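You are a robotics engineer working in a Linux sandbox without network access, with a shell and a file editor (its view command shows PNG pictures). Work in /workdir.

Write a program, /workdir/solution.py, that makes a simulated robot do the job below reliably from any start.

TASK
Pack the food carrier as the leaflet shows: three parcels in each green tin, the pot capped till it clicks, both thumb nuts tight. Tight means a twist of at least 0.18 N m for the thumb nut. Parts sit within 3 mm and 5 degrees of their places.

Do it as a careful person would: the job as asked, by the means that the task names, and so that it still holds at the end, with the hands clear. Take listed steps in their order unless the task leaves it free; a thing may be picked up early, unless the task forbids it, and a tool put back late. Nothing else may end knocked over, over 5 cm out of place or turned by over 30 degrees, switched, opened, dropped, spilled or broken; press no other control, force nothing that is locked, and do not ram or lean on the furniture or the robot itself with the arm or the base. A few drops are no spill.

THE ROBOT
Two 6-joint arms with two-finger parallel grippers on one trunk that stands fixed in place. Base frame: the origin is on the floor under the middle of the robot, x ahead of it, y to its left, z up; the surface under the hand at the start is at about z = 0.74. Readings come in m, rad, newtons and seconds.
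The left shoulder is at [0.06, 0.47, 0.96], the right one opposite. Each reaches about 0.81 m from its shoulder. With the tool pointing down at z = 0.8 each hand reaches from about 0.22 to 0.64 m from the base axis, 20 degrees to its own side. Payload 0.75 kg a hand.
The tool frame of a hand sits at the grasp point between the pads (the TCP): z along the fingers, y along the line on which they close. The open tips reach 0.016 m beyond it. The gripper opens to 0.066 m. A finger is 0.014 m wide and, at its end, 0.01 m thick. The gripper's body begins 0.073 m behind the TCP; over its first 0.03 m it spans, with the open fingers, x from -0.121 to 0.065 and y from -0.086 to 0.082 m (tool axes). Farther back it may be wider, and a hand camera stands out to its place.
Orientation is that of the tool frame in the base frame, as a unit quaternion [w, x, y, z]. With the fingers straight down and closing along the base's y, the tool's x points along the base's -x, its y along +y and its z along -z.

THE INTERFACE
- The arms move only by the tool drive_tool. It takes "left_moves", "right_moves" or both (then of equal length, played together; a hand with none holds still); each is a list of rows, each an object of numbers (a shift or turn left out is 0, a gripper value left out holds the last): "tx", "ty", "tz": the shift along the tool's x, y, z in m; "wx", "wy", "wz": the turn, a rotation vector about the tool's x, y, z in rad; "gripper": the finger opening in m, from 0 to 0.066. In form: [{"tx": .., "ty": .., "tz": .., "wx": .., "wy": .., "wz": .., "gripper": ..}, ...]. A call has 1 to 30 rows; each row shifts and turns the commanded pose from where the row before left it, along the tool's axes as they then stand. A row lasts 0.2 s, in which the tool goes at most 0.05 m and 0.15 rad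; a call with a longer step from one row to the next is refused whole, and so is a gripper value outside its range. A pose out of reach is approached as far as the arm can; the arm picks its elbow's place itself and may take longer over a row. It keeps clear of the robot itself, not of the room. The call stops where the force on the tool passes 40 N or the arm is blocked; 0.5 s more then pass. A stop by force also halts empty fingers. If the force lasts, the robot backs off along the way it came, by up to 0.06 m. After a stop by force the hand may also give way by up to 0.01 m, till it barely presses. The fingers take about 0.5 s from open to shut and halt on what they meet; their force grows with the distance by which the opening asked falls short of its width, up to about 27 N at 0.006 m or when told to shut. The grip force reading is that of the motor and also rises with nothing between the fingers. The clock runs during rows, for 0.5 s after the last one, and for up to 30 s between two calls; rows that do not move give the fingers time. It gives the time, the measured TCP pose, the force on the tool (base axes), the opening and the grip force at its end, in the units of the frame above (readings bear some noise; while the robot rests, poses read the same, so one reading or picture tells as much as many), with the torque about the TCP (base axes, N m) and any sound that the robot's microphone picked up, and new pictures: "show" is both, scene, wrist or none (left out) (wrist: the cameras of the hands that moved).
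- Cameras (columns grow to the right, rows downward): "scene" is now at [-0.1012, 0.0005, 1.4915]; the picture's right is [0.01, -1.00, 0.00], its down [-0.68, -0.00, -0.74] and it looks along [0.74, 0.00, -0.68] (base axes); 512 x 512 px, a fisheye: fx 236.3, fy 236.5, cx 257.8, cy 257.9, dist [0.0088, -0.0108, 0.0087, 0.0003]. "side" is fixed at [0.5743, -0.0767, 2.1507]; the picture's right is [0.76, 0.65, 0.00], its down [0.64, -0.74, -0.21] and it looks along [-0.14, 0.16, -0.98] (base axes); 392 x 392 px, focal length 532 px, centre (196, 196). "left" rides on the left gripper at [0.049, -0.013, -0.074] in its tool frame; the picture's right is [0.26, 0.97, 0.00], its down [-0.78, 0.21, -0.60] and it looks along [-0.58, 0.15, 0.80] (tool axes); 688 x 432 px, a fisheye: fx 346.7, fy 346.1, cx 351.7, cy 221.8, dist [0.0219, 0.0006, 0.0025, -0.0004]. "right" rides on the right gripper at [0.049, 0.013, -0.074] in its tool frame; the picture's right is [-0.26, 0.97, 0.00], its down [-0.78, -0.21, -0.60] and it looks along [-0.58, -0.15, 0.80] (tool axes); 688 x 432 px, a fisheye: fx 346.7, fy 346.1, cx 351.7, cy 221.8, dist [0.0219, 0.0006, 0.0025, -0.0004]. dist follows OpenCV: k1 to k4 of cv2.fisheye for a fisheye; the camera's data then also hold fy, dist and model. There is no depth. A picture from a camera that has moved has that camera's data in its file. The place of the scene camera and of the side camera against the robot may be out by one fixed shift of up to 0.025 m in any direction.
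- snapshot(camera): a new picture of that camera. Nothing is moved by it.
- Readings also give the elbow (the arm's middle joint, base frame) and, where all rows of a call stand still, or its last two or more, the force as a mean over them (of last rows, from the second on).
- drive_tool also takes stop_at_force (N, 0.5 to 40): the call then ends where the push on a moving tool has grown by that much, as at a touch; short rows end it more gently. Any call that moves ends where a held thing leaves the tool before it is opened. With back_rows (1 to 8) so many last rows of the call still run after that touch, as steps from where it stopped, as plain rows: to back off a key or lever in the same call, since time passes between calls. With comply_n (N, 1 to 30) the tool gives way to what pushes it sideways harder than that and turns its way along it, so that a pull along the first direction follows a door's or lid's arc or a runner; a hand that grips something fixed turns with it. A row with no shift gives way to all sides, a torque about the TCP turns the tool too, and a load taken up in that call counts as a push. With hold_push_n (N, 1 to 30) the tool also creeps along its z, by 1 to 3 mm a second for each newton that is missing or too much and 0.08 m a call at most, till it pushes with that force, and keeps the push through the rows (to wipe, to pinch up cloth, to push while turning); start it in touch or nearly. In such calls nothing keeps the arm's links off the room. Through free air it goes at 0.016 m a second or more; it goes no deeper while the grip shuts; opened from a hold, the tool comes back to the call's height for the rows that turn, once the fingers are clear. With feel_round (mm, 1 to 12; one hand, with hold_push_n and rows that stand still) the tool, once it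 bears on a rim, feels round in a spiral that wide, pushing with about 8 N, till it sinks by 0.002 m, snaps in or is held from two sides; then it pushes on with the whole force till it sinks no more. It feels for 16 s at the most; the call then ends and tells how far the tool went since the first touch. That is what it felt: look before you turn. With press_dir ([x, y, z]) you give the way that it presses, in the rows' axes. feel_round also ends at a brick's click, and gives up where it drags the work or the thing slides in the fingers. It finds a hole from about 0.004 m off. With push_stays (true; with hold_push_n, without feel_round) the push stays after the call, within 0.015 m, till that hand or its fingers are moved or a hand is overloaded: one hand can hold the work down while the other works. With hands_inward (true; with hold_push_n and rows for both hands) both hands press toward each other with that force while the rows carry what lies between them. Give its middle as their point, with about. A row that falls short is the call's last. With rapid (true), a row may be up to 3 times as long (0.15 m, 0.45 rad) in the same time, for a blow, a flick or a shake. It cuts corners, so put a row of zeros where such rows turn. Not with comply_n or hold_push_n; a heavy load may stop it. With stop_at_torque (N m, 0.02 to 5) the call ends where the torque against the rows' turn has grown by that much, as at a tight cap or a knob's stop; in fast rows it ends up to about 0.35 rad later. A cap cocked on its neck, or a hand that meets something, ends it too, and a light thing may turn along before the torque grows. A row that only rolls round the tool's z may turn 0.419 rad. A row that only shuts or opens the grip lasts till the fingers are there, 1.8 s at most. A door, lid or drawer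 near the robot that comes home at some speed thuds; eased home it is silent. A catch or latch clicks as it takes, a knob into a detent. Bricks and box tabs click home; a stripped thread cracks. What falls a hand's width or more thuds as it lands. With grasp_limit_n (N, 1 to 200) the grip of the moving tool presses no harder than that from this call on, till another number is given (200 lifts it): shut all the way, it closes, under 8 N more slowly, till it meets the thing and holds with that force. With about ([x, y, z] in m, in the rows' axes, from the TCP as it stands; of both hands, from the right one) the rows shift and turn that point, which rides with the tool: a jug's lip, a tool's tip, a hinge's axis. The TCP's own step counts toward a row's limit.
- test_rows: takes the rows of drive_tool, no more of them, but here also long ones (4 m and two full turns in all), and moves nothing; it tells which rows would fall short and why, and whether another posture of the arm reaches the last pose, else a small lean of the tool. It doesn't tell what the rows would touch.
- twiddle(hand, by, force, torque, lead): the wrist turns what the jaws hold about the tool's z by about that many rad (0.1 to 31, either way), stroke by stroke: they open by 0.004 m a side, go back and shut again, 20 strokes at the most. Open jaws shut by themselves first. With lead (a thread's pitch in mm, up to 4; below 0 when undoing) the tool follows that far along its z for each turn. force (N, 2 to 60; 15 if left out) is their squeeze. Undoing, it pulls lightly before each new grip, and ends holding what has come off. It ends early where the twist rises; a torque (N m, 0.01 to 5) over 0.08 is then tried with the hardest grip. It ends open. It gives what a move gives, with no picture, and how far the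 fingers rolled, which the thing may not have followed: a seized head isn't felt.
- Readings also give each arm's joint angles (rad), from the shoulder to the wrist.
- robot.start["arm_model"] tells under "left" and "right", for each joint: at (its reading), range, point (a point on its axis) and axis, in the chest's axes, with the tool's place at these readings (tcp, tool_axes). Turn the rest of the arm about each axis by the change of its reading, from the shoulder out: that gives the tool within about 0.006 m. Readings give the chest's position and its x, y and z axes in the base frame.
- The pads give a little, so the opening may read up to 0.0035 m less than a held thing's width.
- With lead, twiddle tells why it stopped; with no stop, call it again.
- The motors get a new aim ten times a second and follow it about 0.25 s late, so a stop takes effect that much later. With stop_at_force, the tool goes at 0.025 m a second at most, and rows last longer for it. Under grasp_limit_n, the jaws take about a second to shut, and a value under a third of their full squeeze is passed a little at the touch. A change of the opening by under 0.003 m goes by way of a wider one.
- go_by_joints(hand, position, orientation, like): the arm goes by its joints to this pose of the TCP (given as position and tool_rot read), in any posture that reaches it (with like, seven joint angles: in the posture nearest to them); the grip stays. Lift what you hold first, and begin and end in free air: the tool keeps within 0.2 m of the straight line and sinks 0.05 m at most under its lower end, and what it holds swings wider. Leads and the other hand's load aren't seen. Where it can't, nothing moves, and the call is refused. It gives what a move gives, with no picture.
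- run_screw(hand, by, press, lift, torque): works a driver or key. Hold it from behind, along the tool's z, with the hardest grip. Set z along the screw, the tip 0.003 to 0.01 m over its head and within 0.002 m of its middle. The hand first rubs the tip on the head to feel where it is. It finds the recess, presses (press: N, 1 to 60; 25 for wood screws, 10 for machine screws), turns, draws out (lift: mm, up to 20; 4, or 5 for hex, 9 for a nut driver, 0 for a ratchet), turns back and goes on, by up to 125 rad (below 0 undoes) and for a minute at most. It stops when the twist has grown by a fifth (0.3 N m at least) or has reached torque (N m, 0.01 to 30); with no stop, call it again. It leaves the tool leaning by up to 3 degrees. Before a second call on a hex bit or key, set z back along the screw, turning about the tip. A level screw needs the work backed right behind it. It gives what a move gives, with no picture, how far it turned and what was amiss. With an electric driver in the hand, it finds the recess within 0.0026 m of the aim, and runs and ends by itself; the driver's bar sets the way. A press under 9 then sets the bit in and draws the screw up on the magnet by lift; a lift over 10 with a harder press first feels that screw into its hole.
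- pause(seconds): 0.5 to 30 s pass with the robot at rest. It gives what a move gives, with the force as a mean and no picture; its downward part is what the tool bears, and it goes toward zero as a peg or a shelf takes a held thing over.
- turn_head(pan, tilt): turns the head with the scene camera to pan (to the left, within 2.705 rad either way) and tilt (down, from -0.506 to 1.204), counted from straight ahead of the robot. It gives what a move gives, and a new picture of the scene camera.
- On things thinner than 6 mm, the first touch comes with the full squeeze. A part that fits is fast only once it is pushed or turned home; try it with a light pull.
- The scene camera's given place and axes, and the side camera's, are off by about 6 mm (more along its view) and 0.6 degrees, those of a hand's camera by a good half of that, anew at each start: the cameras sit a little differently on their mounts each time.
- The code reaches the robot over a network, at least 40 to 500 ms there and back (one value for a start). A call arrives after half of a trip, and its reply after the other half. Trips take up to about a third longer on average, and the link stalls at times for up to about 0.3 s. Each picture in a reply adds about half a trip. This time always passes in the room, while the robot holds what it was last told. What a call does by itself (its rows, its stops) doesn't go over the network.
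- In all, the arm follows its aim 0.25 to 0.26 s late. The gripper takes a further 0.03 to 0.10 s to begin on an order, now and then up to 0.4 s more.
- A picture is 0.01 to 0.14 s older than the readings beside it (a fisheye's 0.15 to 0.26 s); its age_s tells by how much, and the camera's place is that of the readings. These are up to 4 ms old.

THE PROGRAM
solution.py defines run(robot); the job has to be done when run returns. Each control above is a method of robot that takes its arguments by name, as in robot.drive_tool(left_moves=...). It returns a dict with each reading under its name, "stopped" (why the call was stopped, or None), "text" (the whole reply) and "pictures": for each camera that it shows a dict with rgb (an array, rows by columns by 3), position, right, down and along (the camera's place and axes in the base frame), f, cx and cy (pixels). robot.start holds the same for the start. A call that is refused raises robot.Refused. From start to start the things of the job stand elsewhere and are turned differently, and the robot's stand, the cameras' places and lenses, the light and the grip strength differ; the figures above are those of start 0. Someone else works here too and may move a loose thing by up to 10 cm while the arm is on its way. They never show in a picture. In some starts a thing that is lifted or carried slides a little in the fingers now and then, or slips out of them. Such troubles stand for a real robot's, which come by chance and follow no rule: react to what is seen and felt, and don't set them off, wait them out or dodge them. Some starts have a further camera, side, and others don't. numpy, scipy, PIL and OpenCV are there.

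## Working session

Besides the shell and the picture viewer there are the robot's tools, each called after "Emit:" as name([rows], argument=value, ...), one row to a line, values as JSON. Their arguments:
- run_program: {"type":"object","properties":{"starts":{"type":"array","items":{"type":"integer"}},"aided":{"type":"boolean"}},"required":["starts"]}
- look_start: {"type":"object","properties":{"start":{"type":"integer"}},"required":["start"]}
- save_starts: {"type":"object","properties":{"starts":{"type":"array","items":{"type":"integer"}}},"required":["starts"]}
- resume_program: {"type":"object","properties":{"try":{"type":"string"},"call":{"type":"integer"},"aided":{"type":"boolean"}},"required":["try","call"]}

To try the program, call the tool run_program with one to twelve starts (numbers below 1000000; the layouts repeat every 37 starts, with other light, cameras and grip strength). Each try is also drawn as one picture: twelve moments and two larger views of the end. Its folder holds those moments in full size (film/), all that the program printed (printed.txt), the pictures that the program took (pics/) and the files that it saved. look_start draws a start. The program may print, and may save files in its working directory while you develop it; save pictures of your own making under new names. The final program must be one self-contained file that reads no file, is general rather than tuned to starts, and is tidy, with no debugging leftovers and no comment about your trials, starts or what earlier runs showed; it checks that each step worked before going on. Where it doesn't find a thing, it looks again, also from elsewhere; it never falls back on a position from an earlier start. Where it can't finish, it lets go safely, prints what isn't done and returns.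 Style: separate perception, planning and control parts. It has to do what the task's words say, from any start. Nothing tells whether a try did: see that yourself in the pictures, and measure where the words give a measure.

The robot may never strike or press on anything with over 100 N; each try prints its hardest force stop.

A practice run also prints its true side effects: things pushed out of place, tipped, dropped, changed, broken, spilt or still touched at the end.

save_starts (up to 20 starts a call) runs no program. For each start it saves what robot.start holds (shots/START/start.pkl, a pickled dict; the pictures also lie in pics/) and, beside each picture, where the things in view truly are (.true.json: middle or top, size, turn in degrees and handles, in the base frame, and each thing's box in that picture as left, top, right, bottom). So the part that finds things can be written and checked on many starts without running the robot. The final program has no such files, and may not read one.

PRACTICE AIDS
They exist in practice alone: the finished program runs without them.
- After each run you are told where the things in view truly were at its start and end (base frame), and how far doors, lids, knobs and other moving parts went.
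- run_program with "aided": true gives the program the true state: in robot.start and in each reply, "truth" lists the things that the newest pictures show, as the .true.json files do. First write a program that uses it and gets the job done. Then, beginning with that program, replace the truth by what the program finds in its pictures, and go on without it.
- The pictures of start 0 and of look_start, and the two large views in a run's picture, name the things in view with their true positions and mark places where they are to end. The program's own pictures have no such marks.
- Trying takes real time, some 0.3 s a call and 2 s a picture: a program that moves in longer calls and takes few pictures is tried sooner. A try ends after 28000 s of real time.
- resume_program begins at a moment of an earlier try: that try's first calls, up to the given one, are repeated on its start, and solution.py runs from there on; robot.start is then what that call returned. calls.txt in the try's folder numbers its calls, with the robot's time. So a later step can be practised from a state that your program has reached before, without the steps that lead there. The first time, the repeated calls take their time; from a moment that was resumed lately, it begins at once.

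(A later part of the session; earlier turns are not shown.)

```bash
cd /workdir && cat src/g_track.py; ls runs/041_start1009/pics | head -5; ls runs/041_start1009/pics | tail -3; cat dev/env.py
```

```text
# ======================================================================================
# Perception: following the parts
# ======================================================================================

NEEDED = {FRAME: 1, GREEN_TIN: 2, SAUCE_TIN: 1, LID: 1, PARCEL: 6, POT: 1, CAP: 1, NUT: 2}


def spread_of(shift, lift, tilt, yaw):
    """How far a thing may be from where it is expected: shifts in mm, turns in degrees."""
    return np.array([shift * MM, shift * MM, lift * MM, tilt * DEG, tilt * DEG, yaw * DEG])


def refit(picture, things, spread, pivot=None, shown=None, reaches=(12, 6, 3, 3), least=0.4, rough=()):
    """Fits things that move as one to a picture of the shown ones. Returns how well the first of those fits; at 0, nothing has changed."""
    shown = shown or things
    group = Group(things, shown[0].position if pivot is None else pivot, spread)
    if rough:
        fit([Sighting(picture, shown[0], ('rim', 'rim outside'), group)], [group], rough)
    sightings = [Sighting(picture, thing, ('tip',) if thing.kind is FRAME and k else None, group) for k, thing in enumerate(shown)]
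    fit(sightings, [group], reaches)
    of_all, of_visible = sightings[0].support(within=max(2.5, picture.size_of(1.2 * MM, shown[0].position)))
    note_fit(*sightings)  #dev
    note('  fit', shown[0].kind.name, md(group.error()), 'support', of_all, of_visible)  #dev
    if of_all > least and of_visible > 0.5:
        return sightings[0].quality()
    group.move(difference(group.expected, group.pose))
    return 0.0


def refit_from(steps, picture, things, spread, shown=None):
    """Fits things from each of these first steps in turn. A later fit is believed only if it is clearly better."""
    start = Group(things, (shown or things)[0].position, spread)
    best, poses = 0.0, [thing.pose for thing in things]
    for step in steps:
        start.pose = start.expected
        start.move(step)
        quality = refit(picture, things, spread, shown=shown)
        if quality > 1.1 * best:
            best, poses = quality, [thing.pose for thing in things]
    for thing, placed in zip(things, poses):
        thing.pose = placed
    return best


SMALL_SHIFTS = [np.zeros(6), *(np.r_[heading(angle * DEG) * 3 * MM, 0, 0, 0] for angle in range(0, 360, 60))]
SMALL_TILTS = [np.zeros(6), *(np.r_[0, 0, 0, heading(angle * DEG) * 8 * DEG] for angle in range(0, 360, 60))]

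# Ever larger ways in which a held thing may have slid, each with the pixels over which its edges are first sought.
SLIDES = [(spread_of(0.5, 0.5, 0.4, 0.5), ()), (spread_of(1, 1.5, 0.5, 3), (16, 8)), (spread_of(1, 2, 4, 4), (24, 12, 6)),
          (spread_of(3, 6, 12, 12), (60, 40, 24, 12, 6))]


def refit_held(picture, thing, pad):
    """Fits a thing that is held at the pad to a picture. A larger slide is believed only if it fits clearly better."""
    expected, best = thing.pose, 0.0
    for spread, rough in SLIDES:
        trial = Thing(thing.kind, expected)
        quality = refit(picture, [trial], spread, pad, reaches=(5, 3, 3), least=0.12, rough=rough)
        note('    slide', float(quality))  #dev
        if quality > 1.2 * best:
            thing.pose, best = trial.pose, quality
    return best > 0


def tip_scores(picture, placed, spots):
    """For each of these spots on a frame, how well the picture shows the tip of a rod over it, from -1 to 1."""
    ring, tangents = circle(S.tip_r, S.rod_z, 14)
    rings = Curve('tip', (spots[:, None] + ring).reshape(-1, 3), np.tile(tangents, (len(spots), 1)), 'bright', 0.15)
    falls = edge_profiles(picture, placed, rings, np.arange(-0.5, 0.6, 0.5))[2].mean(1)
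    return np.nan_to_num(np.tanh(falls / rings.contrast)).reshape(len(spots), -1).mean(1)


def find_rods(picture, placed):
    """Where the two rods stand, in the axes of a frame that is about so placed. A faint or far tip is not believed."""
    steps = np.arange(-10, 10.1, 0.5) * MM
    shifts = np.array(list(itertools.product(steps, steps, [0.0])))
    scores = np.array([tip_scores(picture, placed, rod + shifts).clip(0.5) for rod in RODS]) - np.linalg.norm(shifts, axis=1) / (35 * MM)
    scores = scores.reshape(2, len(steps), len(steps))
    row = scores.max(2).sum(0).argmax()
    return RODS + [(steps[row], steps[column], 0.0) for column in scores[:, row].argmax(1)]


def posture(tilt, height):
    """The pose of a nut that is tilted so far, with its middle at this height over the origin."""
    return pose(UP * height, turn((0, tilt, 0))) @ pose(-NUT_MIDDLE)


NUT_MIDDLE = UP * NUT.height / 2
STANDING, LEANING, LYING, OVERTURNED = (posture(tilt * DEG, height * MM) for tilt, height in ((0, 8), (38, 10.5), (90, 12.5), (180, 8)))


def is_toppled(thing):
    return thing.kind is NUT and thing.pose[2, 2] < np.cos(25 * DEG)


def fallen_nut(pictures, spot):
    """The nut at this spot on the ground, in the posture that fits the pictures best, and how well it does."""
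    best = (-1.0, None)
    TRIALS.clear()  #dev
    for rest, yaws in ((STANDING, 1), (OVERTURNED, 1), (LEANING, 12), (LYING, 12)):
        for yaw in np.arange(yaws) * 2 * np.pi / yaws:
            nut, qualities = Thing(NUT, upright(*spot, yaw) @ rest), []
            for picture in pictures:
                group = Group([nut], apply(nut.pose, NUT_MIDDLE), spread_of(5, 0.5, 0.2, 15))
                sighting = Sighting(picture, nut, group=group)
                fit([sighting], [group], (16, 8, 4, 3, 3))
                qualities.append(sighting.quality())
            TRIALS.append((np.mean(qualities), np.arccos(rest[2, 2]) / DEG, yaw_of(nut.pose @ inverse(rest)) / DEG, qualities))  #dev
            best = max(best, (np.mean(qualities), nut), key=lambda entry: entry[0])
    note('postures', {round(t[1]): round(float(t[0]), 2) for t in sorted(TRIALS, key=lambda t: t[0])})  #dev
    return best


TRIALS = []  #dev


class Scene:
    """What is known of the table: the ground, the loose parts, and the carrier, which is the frame with all that is packed."""

    def __init__(self):
        self.ground, self.loose, self.carrier = None, [], []

    @property
    def things(self):
        return self.loose + self.carrier

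    @property
    def frame(self):
        return self.carrier[0]

    @property
    def tiers(self):
        return [thing for thing in self.carrier if thing.kind in ROUND_PARTS]

    @property
    def next_tier_height(self):
        return FIRST_TIER_Z + TIER_HEIGHT * (len(self.tiers) - 1)

    def chart(self, survey):
        things = survey.settle()
        self.ground = Ground(survey.pictures, things)
        note('found', [(t.kind.name, t.votes) for t in things])  #dev
        for kind, count in NEEDED.items():
            self.loose += [thing for thing in things if thing.kind is kind and not self.ground.behind_leaflet(thing.position)][:count]
        for thing in self.loose:
            if thing.kind not in ROUND_PARTS:
                thing.pose = at_height(thing.pose, self.ground.level(thing.position))

    def pack(self, thing):
        self.loose.remove(thing)
        self.carrier.append(thing)

    def is_on_stack(self, point):
        return flat_distance(point, self.frame.position) < 20 * MM

    def is_at_rod(self, point):
        return self.tiers[-1].kind is LID and flat_distance(point, apply(self.frame.pose, RODS)).min() < 12 * MM

    def level(self, kind, point):
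        """The height at which a thing of this kind would lie at this spot."""
        if self.carrier:
            foot, top = self.frame.position[2], self.carrier[-1]
            if kind in ROUND_PARTS and self.is_on_stack(point):
                return foot + self.next_tier_height
            if kind is NUT and self.is_at_rod(point):
                return foot + (NUT_SEAT_Z + NUT_START_Z) / 2
            if kind is CAP and top.kind is POT and flat_distance(point, top.position) < 25 * MM:
                return top.position[2] + CAP_SEAT_Z
        floors = [thing.position[2] + (S.lid_top_z if thing.kind is LID else TIN_FLOOR_Z) for thing in self.things
                  if thing.kind in ROUND_PARTS and kind not in ROUND_PARTS and flat_distance(point, thing.position) < S.bead_r]
        return max([TABLE_Z if kind in ROUND_PARTS else float(self.ground.level(point)), *floors])

    def is_new(self, thing):
        alike = [other for other in self.things if other.kind is thing.kind or {other.kind, thing.kind} == {POT, CAP} and other in self.loose]
        return all(np.linalg.norm(other.position - thing.position) > 15 * MM for other in alike) and not self.ground.behind_leaflet(thing.position)

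    def discover(self, picture, kind, near):
        """The unknown thing of this kind that the picture shows nearest to a point, or None."""
        found, fallen = [], []
        for foot in {TABLE_Z, self.level(kind, near)}:
            for sighting in detect(picture, [kind], ROUGHLY_ON_TABLE, foot):
                level = self.level(kind, picture.on_plane(sighting.middle, sighting.thing.position[2] + kind.level))
                found.append(Thing(kind, upright(*picture.on_plane(sighting.middle, level + kind.level)[:2], level, yaw_of(sighting.thing.pose))))
            if kind is NUT:
                fallen += [Thing(NUT, at_height(guess, self.level(NUT, guess[:3, 3]))) for guess in PlanView(picture).patches(NUT, foot, 0.35)]
        for thing in sorted(filter(self.is_new, found), key=lambda thing: flat_distance(thing.position, near)):
            if kind.yaw_marks:
                find_yaw(thing, [picture])
            if refit(picture, [thing], spread_of(3, 0.5, 0.2, 5), reaches=(6, 3, 3)):
                return thing
        for thing in sorted(filter(self.is_new, fallen), key=lambda thing: flat_distance(thing.position, near))[:2]:
            quality, nut = fallen_nut([picture], thing.position)
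            if quality > 0.6:
                return nut
        return None

    def has_moved(self, picture):
        """Whether a picture that shows a part of the carrier proves that it has gone. Else its pose is refined."""
        shown = self.tiers[-1:] + self.tiers[:-1][:1]
        if refit(picture, self.carrier, spread_of(1, 0.1, 0.01, 0.01), shown=shown, least=0.08, reaches=(6, 3, 3)):
            return False
        sighting = Sighting(picture, shown[0], ('rim',))
        sighting.measure(4)
        return sighting.visible.mean() > 0.3 and sighting.support(within=3)[1] < 0.25

    def follow_carrier(self, picture):
        """Whether the picture shows the carrier from above. Its pose is brought up to date."""
        covers = [thing for thing in self.loose if thing.kind in ROUND_PARTS and self.is_on_stack(thing.position)]
        things, tiers = self.carrier + covers, self.tiers + covers
        top, shown = tiers[-1], tiers[-1:] + tiers[:-1][:1]
        spread = spread_of(3, 0.1, 0.02, 2)
        if not refit(picture, things, spread, shown=shown):
            shifts = [(sighting.thing.position - top.position) * (1, 1, 0) for sighting in detect(picture, [top.kind], foot=top.position[2])]
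            if not refit_from([np.r_[shift, 0, 0, 0] for shift in shifts if np.linalg.norm(shift) < 0.12], picture, things, spread, shown):
                return False
        turned = wrapped(best_turn(top, [picture]), np.pi)
        if abs(turned) > 3 * DEG:
            refit_from([np.zeros(6), np.r_[np.zeros(5), turned]], picture, things, spread, shown)
        return True

    def follow_rods(self, picture):
        """Corrects the frame's pose by the tips of its bare rods, since the tiers have play on these."""
        if self.carrier[-1].kind is NUT:
            return
        first, second = find_rods(picture, self.frame.pose)
        self.frame.pose = self.frame.pose @ upright(*(first + second) / 2, np.arctan2(*(second - first)[1::-1]))
        group = Group([self.frame], self.frame.position, spread_of(1, 0.1, 0.01, 0.7))
        sighting = Sighting(picture, self.frame, ('tip',), group)
        fit([sighting], [group], (3, 3))
        note_fit(sighting)  #dev
        note('  rods', (first - RODS[0])[:2] * 1e3, (second - RODS[1])[:2] * 1e3, md(group.error()), sighting.support('tip'))  #dev
000_left.json
000_left.png
000_right.json
000_right.png
000_scene.json
964_left.png
972_left.json
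972_left.png
# loads the whole program offline
import glob,sys
__name__='prog'
for f in ['src/a_head.py','src/b_dims.py','src/k_chain.py','src/c_pictures.py','src/d_outlines.py','src/e_fit.py','src/f_detect.py']+sorted(glob.glob('/workdir/src/g_*.py'))+sorted(glob.glob('/workdir/src/[lmn]_*.py'))+['dev/hooks.py']:
    import types; sys.modules.setdefault('prog',types.ModuleType('prog'))
    exec(compile(open(f if f[0]=='/' else '/workdir/'+f).read(),f,'exec'))
def run_data(run):
    r,s=run.split('_'); D=pickle.load(open(f'/workdir/runs/{int(r):03d}_start{s}/log.pkl','rb'))
    for f in sorted(glob.glob(f'/workdir/runs/{int(r):03d}_start{s}/pics[0-9]*.pkl')): D['pics']+=pickle.load(open(f,'rb'))
    return D
def job_at(D,call=None):
    k=max(D['saves']) if call is None else max([c for c in D['saves'] if c<=call] or [min(D['saves'])]); return thawed(D['saves'][k][1])
def pic(D,job,i):
    p=min(D['pics'],key=lambda p:abs(p['i']-i)); P=Picture(getattr(job,'hands',job).arms[p['h']].camera,cv2.imdecode(np.frombuffer(p['jpg'],np.uint8),1),p['joints'],p['opening']); P.i=p['i']; P.marks=[]; P.state=p.get('state'); return P
def truth_at(D,i): return D['log'][i-D['base']][2].get('truth')
def sheet(ims,cols,name='a',sc=1):
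    ims=list(ims); H=max(i.shape[0] for i in ims);W=max(i.shape[1] for i in ims)
    ims=[np.pad(i,((0,H-i.shape[0]),(0,W-i.shape[1]),(0,0))) for i in ims]
    while len(ims)%cols: ims.append(ims[0]*0)
    cv2.imwrite(f'/workdir/v/{name}.png',cv2.resize(np.vstack([np.hstack(ims[i:i+cols]) for i in range(0,len(ims),cols)]),None,fx=sc,fy=sc,interpolation=cv2.INTER_AREA))
def rect(P,placed,z,hx,hy,cell):
    x,y=np.mgrid[-hx:hx:cell,-hy:hy:cell]; c,_=P.sample(P.project(apply(placed,np.stack([x,y,0*x+z],-1)))); return np.clip(c*125,0,255).astype(np.uint8)[...,::-1].copy()
def shown(P,sc=1,crop=None):
    im=np.clip(P.rgb/P.white*125,0,255).astype(np.uint8)[...,::-1]; x0,y0,x1,y1=crop or (0,0,688,432); im=cv2.resize(np.ascontiguousarray(im[y0:y1,x0:x1]),None,fx=sc,fy=sc,interpolation=cv2.INTER_CUBIC if sc>1 else cv2.INTER_AREA)
    for uv,ok,vis in P.marks:
        for u,o,v in zip(uv,ok,vis):
            if np.abs(u).max()<3000: cv2.circle(im,tuple(int(z) for z in (u-(x0,y0)+.5)*sc*4-2),5,(0,255,0) if o else (0,0,255) if v else (255,120,0),-1,shift=2)
    cv2.putText(im,str(P.i),(4,14),0,.5,(255,0,255)); return im
```

```bash
cd /workdir && cat src/n_handle.py; cat runs/041_start1009/pics/964_left.json; cat src/c_pictures.py | head -120
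```

```text
# ======================================================================================
# Control: looking, picking up and putting down
# ======================================================================================

# Poses of the tool for the survey and for waiting: x, y, z, and yaw and pitch in degrees.
SURVEY_VIEWS = {
    'left': [(0.32, 0.15, 1.02, 0, -10), (0.42, 0.05, 0.97, 80, 0), (0.48, 0.30, 0.97, 90, 0), (0.34, 0.45, 1.02, 0, -15),
             (0.46, 0.62, 0.97, -80, 0), (0.46, 0.36, 1.0, -150, 0), (0.32, 0.40, 0.96, -80, 0)],
    'right': [(0.33, -0.30, 1.02, 0, -15), (0.48, -0.25, 0.97, 10, 0), (0.48, -0.25, 0.97, 90, 0), (0.32, -0.22, 0.97, 90, 0),
              (0.32, -0.03, 0.97, 75, 10), (0.32, -0.03, 1.02, 0, -10), (0.44, -0.10, 0.98, -70, 0)],
}
WAITING = {'left': (0.33, 0.5, 1.03, 0, 0), 'right': (0.3, -0.35, 1.03, 0, 0)}


def tool_at(x, y, z, yaw, pitch):
    return tool_down((x, y, z), yaw * DEG, pitch * DEG)


class Hands:
    """Both arms, of which one works while the other waits, and the thing that it holds."""

    def __init__(self, robot, scene):
        self.arms = {name: Arm(robot, name) for name in ('left', 'right')}
        self.planner = Planner({name: arm.camera for name, arm in self.arms.items()})
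        self.scene, self.arm = scene, self.arms['right']
        self.held, self.grip = None, None

    @property
    def reach(self):
        return self.planner.reaches[self.arm.name]

    def clear_of(self, tool, z):
        """The pose, raised as far as is needed to keep the hand above this height."""
        return raised(tool, max(0.0, z - apply(tool, hand_points(self.arm.name, round(self.arm.opening, 3)))[:, 2].min()))

    def room(self, without=None, focus=None):
        return Room(self.scene.ground, [thing for thing in self.scene.things if thing is not without], focus)

    def free_spots(self, thing):
        """Where there is room to set a thing down."""
        radius = max(thing.kind.half_size) + 22 * MM * (thing.kind in ROUND_PARTS)
        spots = self.scene.ground.free_spots(radius + 8 * MM)
        return spots[self.room(thing).gaps(spots[:, None] + UP * 12 * MM + circle(radius, 0, 24)[0]) > 16 * MM]

    # ---- Moves

    def check(self):
        if self.held:
            self.held.pose = self.arm.pose @ inverse(self.grip)
            if self.arm.opening < HANDLING[self.held.kind].widths[0]:
                raise Trouble(f'the {self.held.kind.name} has slipped out of the fingers')
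        if self.arm.stopped:
            raise Trouble(f'the {self.arm.name} arm {self.arm.stopped}')

    def move(self, *goals, **options):
        self.arm.move(*goals, **options)
        self.check()

    def rise(self, height):
        self.arm.rebase()
        self.move(self.reach.drawn_in(raised(self.arm.pose, height)[None])[0], pace=0.5)

    def nudge(self, goal):
        self.arm.trim(goal[:3, 3] - self.arm.pose[:3, 3])
        self.arm.rebase()
        self.check()

    def lower(self, goal, tolerance=1.5 * MM):
        """Goes slowly down to a pose, and makes up for what the arm misses of its height unless it has touched something."""
        self.move(goal, pace=0.25)
        for leniency in (1, 1.4, 1.7, 1.7, 1.7):
            excess = self.arm.pose[2, 3] - goal[2, 3]
            if -2 * tolerance < excess < leniency * tolerance or excess > 0 and self.arm.bearing > 12:
                break
            self.arm.rebase()
            if excess < 0:
                self.move(raised(goal, 4 * MM), goal, pace=0.1)
            else:
                self.nudge(goal)
        if self.arm.pose[2, 3] - goal[2, 3] > 3.5 * MM:
            raise Trouble(f'something is in the way of the {self.arm.name} hand')

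    def settle(self, goal, tolerance):
        """Brings the tool onto a pose that it is near. Each try comes slowly from above, so that the joints lag alike.

        Where the joints run more freely than is allowed for, the tool overshoots; a plain shift then takes that back.
        """
        last = np.zeros(3)
        for _ in range(5):
            self.arm.rebase()
            error = difference(self.arm.pose, goal)
            if np.hypot(*error[:2]) + 0.03 * np.linalg.norm(error[3:]) < tolerance:
                break
            if dot(error[:3], last) < -(3 * MM) ** 2:
                self.nudge(goal)
            else:
                self.move(raised(goal, 4 * MM), goal, pace=0.1)
            last = error[:3]
        self.arm.rebase()

    def way_to(self, goal, opening=None, carried=None):
        """Legs to a pose that keep clear of all that is known and that the robot says it can follow, or None.

        The robot judges by the fingers as they stand, so these are set first.
        """
        arm, (thing, grip) = self.arm, carried or (self.held, self.grip)
        if opening is not None:
            arm.open_to(opening)
        body, room = hand_points(arm.name, round(arm.opening, 3)), self.room(thing)
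        if thing:
            body = np.vstack([body, apply(inverse(grip), foot_points(thing.kind))])
        for stops in ([arm.aimed, goal], [arm.aimed, tool_at(*WAITING[arm.name]), goal]):
            legs = [leg for start, end in zip(stops, stops[1:]) for leg in route(self.reach, room, body, start, end, self.held is not None)]
            if arm.reaches(*legs):
                return legs
        return None

    def travel(self, *choices, opening=None):
        """Goes to the first of these poses that there is a way to."""
        for goal in choices:
            legs = self.way_to(goal, opening)
            if legs:
                self.arm.follow(*legs)
                self.check()
                return self.arm.rebase()
        raise Trouble(f'the {self.arm.name} arm cannot go there')

    def park(self):
        self.travel(tool_at(*WAITING[self.arm.name]))

    def use(self, name):
        if self.arm.name != name:
            self.park()
            self.arm = self.arms[name]

    # ---- Looks

    def look_from(self, *choices):
        self.travel(*choices, opening=WIDEST_OPENING)
        return self.arm.look()

    def look_at(self, point, distance, yaw, aside=18 * DEG):
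        return self.look_from(*self.planner.views(self.arm.name, self.room(), point, distance, yaw, aside))

    def look_slanting(self, point, distance):
        name, room, outward = self.arm.name, self.room(), self.reach.outward(point)
        return self.look_from(*(view for aside in (55, 35, 15) for view in self.planner.views(name, room, point, distance, outward, aside * DEG)))

    def survey(self):
        survey = Survey([arm.camera for arm in self.arms.values()])
        for name, views in SURVEY_VIEWS.items():
            self.use(name)
            for view in views:
                survey.add(self.look_from(tool_at(*view), raised(tool_at(*view), 20 * MM)))
                for arm in self.arms.values():
                    arm.rebase()
        self.scene.chart(survey)

    def search(self, kind, near):
        """Finds a thing: first round the point where it was last known, then all over the table."""
        names = sorted(self.arms, key=lambda name: flat_distance(self.arms[name].chain.shoulder, near) - 0.15 * (name == self.arm.name))
        spot, outward = np.r_[near[:2], self.scene.level(kind, near)], self.planner.reaches[names[0]].outward(near)
        looks = [(names[0], self.planner.views(names[0], self.room(), spot, 0.3, outward + swing * DEG)) for swing in (0, 80, -80)]
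        looks += [(name, [tool_at(*view)]) for name in names for view in SURVEY_VIEWS[name]]
        for name, views in looks:
            self.use(name)
            views = [view for view in views[:2] if self.way_to(view, WIDEST_OPENING)]
            thing = views and self.scene.discover(self.look_from(views[0]), kind, near)
            if thing:
                note_thing('found', thing)  #dev
                return thing
        raise Missing(f'no {kind.name} can be found')

    def find_again(self, thing):
        self.scene.loose.remove(thing)
        try:
            thing.pose = self.search(thing.kind, thing.position).pose
        finally:
            self.scene.loose.append(thing)
        if thing.kind is NUT and not self.scene.is_at_rod(thing.position):
            self.examine(thing)

    def find_tilt(self, tier):
        """Finds how a tier leans, which hardly shows from above."""
        self.use('left')
        if not refit_from(SMALL_TILTS, self.look_slanting(apply(tier.pose, UP * tier.kind.level), 0.22), [tier], spread_of(3, 2, 4, 2)):
            raise Trouble(f'the {tier.kind.name} is not where it was')
        note_thing('tilt', tier, tier.pose[:2, 2] / DEG)  #dev

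    def examine(self, nut):
        """Finds which way up a nut lies, by one look from above and one at a slant."""
        middle = apply(nut.pose, NUT_MIDDLE)
        pictures = [self.look_slanting(middle, 0.19), self.look_at(middle, 0.16, self.reach.outward(middle) + 70 * DEG)]
        nut.pose = fallen_nut(pictures, np.r_[middle[:2], self.scene.level(NUT, middle)])[1].pose
        note_thing('examined', nut, np.arccos(nut.pose[2, 2]) / DEG)  #dev

    def inspect(self):
        """A picture of the carrier from above, by which its pose is brought up to date."""
        self.use('left')
        for swing, distance in ((0, 0.15), (0, 0.24), (60 * DEG, 0.24)):
            frame = self.scene.frame
            outward = self.reach.outward(frame.position)
            yaw = outward + wrapped(yaw_of(frame.pose) + np.pi / 2 + swing - outward, np.pi)
            picture = self.look_at(frame.position + UP * S.rod_z, distance, yaw, 17 * DEG)
            if self.scene.follow_carrier(picture):
                self.scene.follow_rods(picture)
                note_thing('frame', frame)  #dev
                return picture
        raise Trouble('the carrier is not where it was')

    def confirm(self, thing, picture, spread, least=0.4):
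        if not refit(picture, [thing], spread, least=least):
            raise Trouble(f'the {thing.kind.name} is not where it was')

    def measure_held(self):
        """Finds how the thing sits in the fingers. Returns the picture, with what the thing hides marked."""
        arm, thing = self.arm, self.held
        picture, thing.pose = arm.look(), arm.pose @ inverse(self.grip)
        if not refit_held(picture, thing, apply(arm.pose, (PAD_X, 0, FINGERTIP_Z - 4 * MM))):
            raise Trouble(f'the {thing.kind.name} has shifted in the fingers')
        self.grip = inverse(thing.pose) @ arm.pose
        note_thing('held', thing)  #dev
        outline = foot_points(thing.kind)
        picture.hide(apply(thing.pose, np.vstack([outline, outline + UP * thing.kind.level])))
        return picture

    # ---- Gripping

    def pick_up(self, thing, grip):
        arm, way, large = self.arm, HANDLING[thing.kind], thing.kind in ROUND_PARTS
        tool, above = thing.pose @ grip, thing.kind.height - way.tips + 10 * MM
        if large:
            picture = self.look_at(thing.position + UP * thing.kind.level, 0.25, np.arctan2(-tool[0, 1], tool[1, 1]), 20 * DEG)
        else:
            picture = self.look_from(*(raised(tool, height * MM) @ pose(-UP * 30 * MM) for height in (30, 55, 80)))
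        self.confirm(thing, picture, spread_of(5, 0.3, 0.1, 5))
        note_thing('seen', thing)  #dev
        if large:
            self.travel(raised(thing.pose @ grip, above), opening=way.opening)
        else:
            self.move(raised(thing.pose @ grip, above), pace=0.6, opening=way.opening)
        self.confirm(thing, arm.look(), spread_of(2, 0.3, 0.1, 0.3 if large else 2), 0.15)
        note_thing('near', thing)  #dev
        self.settle(raised(thing.pose @ grip, above), 2 * MM)
        self.lower(thing.pose @ grip, min(0.7 * way.tips, 2 * MM))
        arm.grip(0.0, grasp_limit_n=way.force)
        if not way.widths[0] < arm.opening < way.widths[1]:
            raise Trouble(f'the fingers missed the {thing.kind.name}')
        self.held, self.grip = thing, inverse(thing.pose) @ arm.pose
        self.move(raised(thing.pose @ grip, 35 * MM), pace=0.5)
        self.measure_held()

    def let_go(self, play=12 * MM):
        """Opens the fingers and draws them up. If they then prove to be wedged in something, they go back and try with less play."""
        self.check()
        arm, width, release = self.arm, self.arm.opening, self.arm.pose
        opening, self.held = min(width + play, WIDEST_OPENING), None
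        arm.grip(opening)
        self.rise(45 * MM)
        if arm.opening < opening - 0.8 * MM:
            self.move(raised(release, 2 * MM), pace=0.25)
            arm.grip(width + 1 * MM)
            self.rise(45 * MM)

    def set_down(self, rest):
        thing = self.held
        self.travel(raised(rest @ self.grip, 20 * MM))
        with contextlib.suppress(Trouble):
            self.measure_held()
        self.move(self.clear_of(rest @ self.grip, self.scene.ground.level(rest[:3, 3])), pace=0.25)
        self.let_go()
        thing.pose = upright(*thing.position[:2], rest[2, 3], yaw_of(thing.pose))

    def choose(self, thing, transfers):
        """The first of these transfers whose poses the robot says that it reaches, or None."""
        way = HANDLING[thing.kind]
        for transfer in transfers:
            self.use(transfer.arm)
            ends = (thing.pose, way.opening), (transfer.goal, way.widths[1])
            if all(self.way_to(placed @ transfer.grip, opening, (thing, transfer.grip)) for placed, opening in ends):
                return transfer
        return None

    def stand_up(self, nut):
        """Turns a nut that has toppled upright, a quarter turn at a time."""
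        for _ in range(4):
            transfer = self.choose(nut, self.planner.turnings(nut, self.room(nut), self.free_spots(nut)))
            if transfer is None:
                break
            note('turning', transfer.arm, transfer.cost, 'to', np.arccos(transfer.goal[2, 2]) / DEG, transfer.goal[:3, 3] * 1e3)  #dev
            self.pick_up(nut, transfer.grip)
            self.set_down(transfer.goal)
            self.find_again(nut)
            if not is_toppled(nut):
                return
        raise Trouble('the thumb nut cannot be stood upright')

    def fetch(self, thing, placings):
        """Gets a thing into the left hand, in stages if need be. Returns the goal that suits the grip."""
        for stage in range(6):
            if is_toppled(thing):
                self.stand_up(thing)
            if stage < 2 and self.planner.is_awkward(thing) and self.pull(thing):
                continue
            transfer = self.choose(thing, self.planner.transfers(thing, placings, self.room(thing, thing.position), self.free_spots(thing)))
            if transfer:
                note('plan', thing.kind.name, transfer.arm, 'relay' if transfer.is_relay else 'direct', transfer.cost, 'tilt', tilt_of(transfer.grip) / DEG, 'grip', transfer.grip[:3, 3] * 1e3, 'goal', transfer.goal[:3, 3] * 1e3)  #dev
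                self.pick_up(thing, transfer.grip)
                if not transfer.is_relay:
                    return transfer.goal
                self.set_down(transfer.goal)
            elif not self.pull(thing):
                break
        raise Trouble(f'the {thing.kind.name} is out of reach')

    def come_free(self):
        """Ends with an empty hand in free air, whatever went wrong. A thing that is still held is set down."""
        arm, thing = self.arm, self.held
        arm.hold_still()
        if thing and arm.opening > HANDLING[thing.kind].widths[0]:
            self.rise(10 * MM)
            self.set_down(self.planner.resting_place(arm.name, thing, self.grip, self.room(thing), self.free_spots(thing)))
        else:
            self.held = None
            if arm.opening > 1 * MM and arm.squeeze > 5:
                arm.grip(min(arm.opening + 6 * MM, WIDEST_OPENING))
            self.rise(50 * MM)

    # ---- Work with shut fingertips

    def touch_on(self, thing, point):
        """The best pose in which the shut fingertips touch a point on a thing and can press on, or None."""
        tools = self.planner.touches(self.arm.name, point, self.room(thing, point))[1]
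        return next((tool for tool in tools if self.way_to(raised(tool, -10 * MM), 0.0)), None)

    def poise(self, thing, point):
        """Brings the shut fingertips just over a point on a thing. Returns the pose in which they would touch it."""
        tool = self.touch_on(thing, point)
        if tool is None:
            raise Trouble(f'the fingertips cannot get at the {thing.kind.name}')
        self.travel(raised(tool, 30 * MM), opening=0.0)
        self.move(raised(tool, 10 * MM), pace=0.4)
        self.settle(raised(tool, 10 * MM), 1.5 * MM)
        return tool

    def press(self, thing, point):
        """Presses ever harder on a point of a thing till it clicks."""
        arm, clicks, tool = self.arm, self.arm.clicks, self.poise(thing, point)
        for depth in np.array([4, 7, 10, 13]) * MM:
            arm.move(raised(tool, -depth), pace=0.15)
            if arm.clicks > clicks or arm.stopped:
                break
        self.move(raised(tool, 40 * MM), pace=0.4)

    def slide(self, thing, point, shift):
        """Bears lightly on a point of a thing and draws it along. The arm rises once it is under way, so it aims deeper then."""
        arm, tool = self.arm, raised(self.poise(thing, point), -3 * MM)
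        self.move(tool, pace=0.15)
        start, share = apply(arm.pose, FINGERTIP), min(1.0, 20 * MM / np.linalg.norm(shift))
        sunk = raised(tool, -0.25 * share * np.linalg.norm(shift))
        arm.follow([self.planner.end_of_slide(arm.name, sunk, part * shift) for part in (share, 1)], pace=0.2)
        self.check()
        for _ in range(3):
            rest = (start + shift - apply(arm.pose, FINGERTIP)) * (1, 1, 0)
            if 0.5 * MM < np.linalg.norm(rest) < 5 * MM:
                arm.trim(rest)
        note_thing('slid', thing, (apply(arm.pose, FINGERTIP) - start) * 1e3)  #dev
        thing.pose = shifted(thing.pose, shift)
        self.rise(40 * MM)

    def pull(self, thing):
        """Slides a thing that lies too far away or too near the robot to where it can be gripped. Returns whether there was a way to."""
        name, shift = self.planner.pull(thing, self.room(thing, thing.position), self.scene.ground)
        if name is None:
            return False
        self.use(name)
        if self.touch_on(thing, top_of(thing)) is None:
            return False
        note('pull', thing.kind.name, name, shift * 1e3)  #dev
        self.confirm(thing, self.look_at(thing.position, 0.2, self.reach.outward(thing.position), 30 * DEG), spread_of(5, 0.3, 0.1, 5))
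        note_thing('seen', thing)  #dev
        self.slide(thing, top_of(thing), shift)
        self.find_again(thing)
        return True
{"position": [0.4176, 0.381, 0.9653], "right": [-0.4604, -0.8877, 0.0105], "down": [-0.7084, 0.3746, 0.5982], "along": [-0.535, 0.2679, -0.8013], "f": 346.7, "cx": 351.7, "cy": 221.8, "fy": 346.1, "dist": [0.0219, 0.0006, 0.0025, -0.0004], "model": "fisheye", "age_s": 0.204}

# ======================================================================================
# Perception: pictures
# ======================================================================================

class Lens:
    """A fisheye lens."""

    def __init__(self, data):
        self.focal = np.array([data['f'], data.get('fy', data['f'])])
        self.centre = np.array([data['cx'], data['cy']])
        self.dist = np.array(data['dist'], float)
        self.size = np.array(data['rgb'].shape[1::-1])

    @property
    def all_rays(self):
        coarse = self.rays(np.stack(np.meshgrid(*(np.arange(3.5, n, 8) for n in self.size)), -1))
        return cv2.resize(coarse, tuple(self.size))

    def stretch(self, angle):
        (k1, k2, k3, k4), square = self.dist, angle * angle
        return 1 + square * (k1 + square * (k2 + square * (k3 + square * k4)))

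    def pixels(self, points):
        radius = np.hypot(points[..., 0], points[..., 1]) + 1e-12
        angle = np.minimum(np.arctan2(radius, points[..., 2]), 1.6)
        return self.centre + self.focal * points[..., :2] * (angle * self.stretch(angle) / radius)[..., None]

    def rays(self, pixels):
        flat = (pixels - self.centre) / self.focal
        radius = angle = np.linalg.norm(flat, axis=-1, keepdims=True) + 1e-12
        for _ in range(5):
            angle = radius / self.stretch(angle)
        return np.concatenate([flat * np.sin(angle) / radius, np.cos(angle)], -1)


class HandCamera:
    """The camera on one hand, with all that has to be learnt before its pictures can be measured."""

    def __init__(self, chain, data, joints):
        self.chain, self.lens = chain, Lens(data)
        axes = Rotation.from_matrix(np.array([data['right'], data['down'], data['along']]).T).as_matrix()
        self.mount = Estimate(inverse(chain.forward(joints)[0]) @ pose(data['position'], axes), [3 * MM] * 3 + [0.35 * DEG] * 3)
        self.table_colours = []


class Picture:
    """A hand camera's picture, in colours balanced so that the table is a neutral grey of 1."""

    CHANNELS = {'bright': (1 / 3, 1 / 3, 1 / 3), 'dark': (-1 / 3, -1 / 3, -1 / 3), 'navy': (0, -1, 1), 'not navy': (0, 1, -1),
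                'leaf': (0.6, 0.4, -1), 'brass': (0.7, 0.35, -1), 'brassy': (0.7, 0.35, -1), 'red': (1, -1.5, 0.5), 'not blue': (0, 0, -1)}

    def __init__(self, camera, rgb, joints, opening):
        self.camera, self.lens, self.joints, self.opening = camera, camera.lens, joints, opening
        self.wobble = Estimate(pose(), [0.25 * MM] * 3 + [0.05 * DEG] * 3)
        self._arm_state = (None, None)
        self.rgb = np.ascontiguousarray(rgb)
        self.white = self._table_colour()
        self.blocked = self._black_things()

    def _table_colour(self):
        """The commonest colour where the table should be. The exposure comes from this picture, the cast from the camera's first ones."""
        grid = np.stack(np.meshgrid(*(np.arange(0, n, 6) for n in self.lens.size)), -1).reshape(-1, 2)
        spots, colours = self.on_plane(grid, TABLE_Z), self.rgb[grid[:, 1], grid[:, 0]] + 1.0
        likely = (spots[:, 0] > 0.2) & (spots[:, 0] < 0.7) & (np.abs(spots[:, 1]) < 0.6) & (colours.mean(1) > 60)
        known = self.camera.table_colours
        if likely.sum() > 300:
            logs = np.log(colours[likely])
            mode = np.median(logs, 0)
            for width in (0.08, 0.05, 0.03, 0.03):
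                off = logs - mode
                closeness = np.exp(-off.var(1) / width ** 2 - (off.mean(1) / 0.25) ** 2) + 1e-12
                mode = closeness @ logs / closeness.sum()
            known.append(np.exp(mode))
            usual = np.median(known[:7], 0)
            return usual * np.clip(known[-1].mean() / usual.mean(), 0.75, 1.3)
        return np.median(known[:7], 0) if known else np.full(3, 128.0)

    def _black_things(self):
        """Where the fingers hide what lies behind them."""
        colour = self.colours(1.5)
        top, low = colour.max(2), colour.min(2)
        rays = self.lens.all_rays @ self.camera.mount.pose[:3, :3].T
        black = ((top < 0.5) & (top - low < 0.05 + 0.15 * top) & (rays[..., 0] < -0.39 * rays[..., 2])).astype(np.uint8)
        black = cv2.morphologyEx(black, cv2.MORPH_OPEN, np.ones((5, 5), np.uint8))
        black[[0, -1]] = black[:, [0, -1]] = 1
        return cv2.dilate(black, np.ones((7, 7), np.uint8)) > 0

    def colours(self, blur=0.7):
        return cv2.GaussianBlur(self.rgb.astype(np.float32), (0, 0), blur) / self.white.astype(np.float32)

    def arm_state(self):
        """The tool's true pose and the arm's Jacobian."""
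        chain = self.camera.chain
        key = chain.offsets.angles.tobytes() + chain.base.pose.tobytes()
        if self._arm_state[0] != key:
            self._arm_state = (key, chain.true_forward(self.joints))
        return self._arm_state[1]

    @property
    def tool(self):
        return nudged(self.arm_state()[0], self.wobble.error())

    @property
    def eye(self):
        return self.tool @ self.camera.mount.pose

    def project(self, points):
        return self.lens.pixels(apply(inverse(self.eye), points))

    def size_of(self, length, point):
        """How many pixels a length spans at this point."""
        return length * self.lens.focal[0] / np.linalg.norm(point - self.eye[:3, 3])

    def looks_down_on(self, point):
        way = point - self.eye[:3, 3]
        return np.hypot(way[0], way[1]) < -1.5 * way[2]

    def on_plane(self, pixels, z):
```

```bash
cd /workdir && cat > dev/contact.py <<'EOF'
import sys,glob,cv2,numpy as np
run,a,b=sys.argv[1],int(sys.argv[2]),int(sys.argv[3]); cols=int(sys.argv[4]); sc=float(sys.argv[5])
fs=[f for f in sorted(glob.glob(f'/workdir/runs/{run}/pics/*_left.png'),key=lambda f:int(f.split('/')[-1].split('_')[0])) if a<=int(f.split('/')[-1].split('_')[0])<=b]
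ims=[]
for f in fs:
    im=cv2.resize(cv2.imread(f),None,fx=sc,fy=sc,interpolation=cv2.INTER_AREA); cv2.putText(im,f.split('/')[-1].split('_')[0],(4,14),0,.5,(255,0,255),2); ims.append(im)
while len(ims)%cols: ims.append(ims[0]*0)
cv2.imwrite('/workdir/v/a.png',np.vstack([np.hstack(ims[i:i+cols]) for i in range(0,len(ims),cols)])); print(len(fs))
EOF
python3 dev/contact.py 041_start1009 290 620 8 0.33
```

```text
44
```

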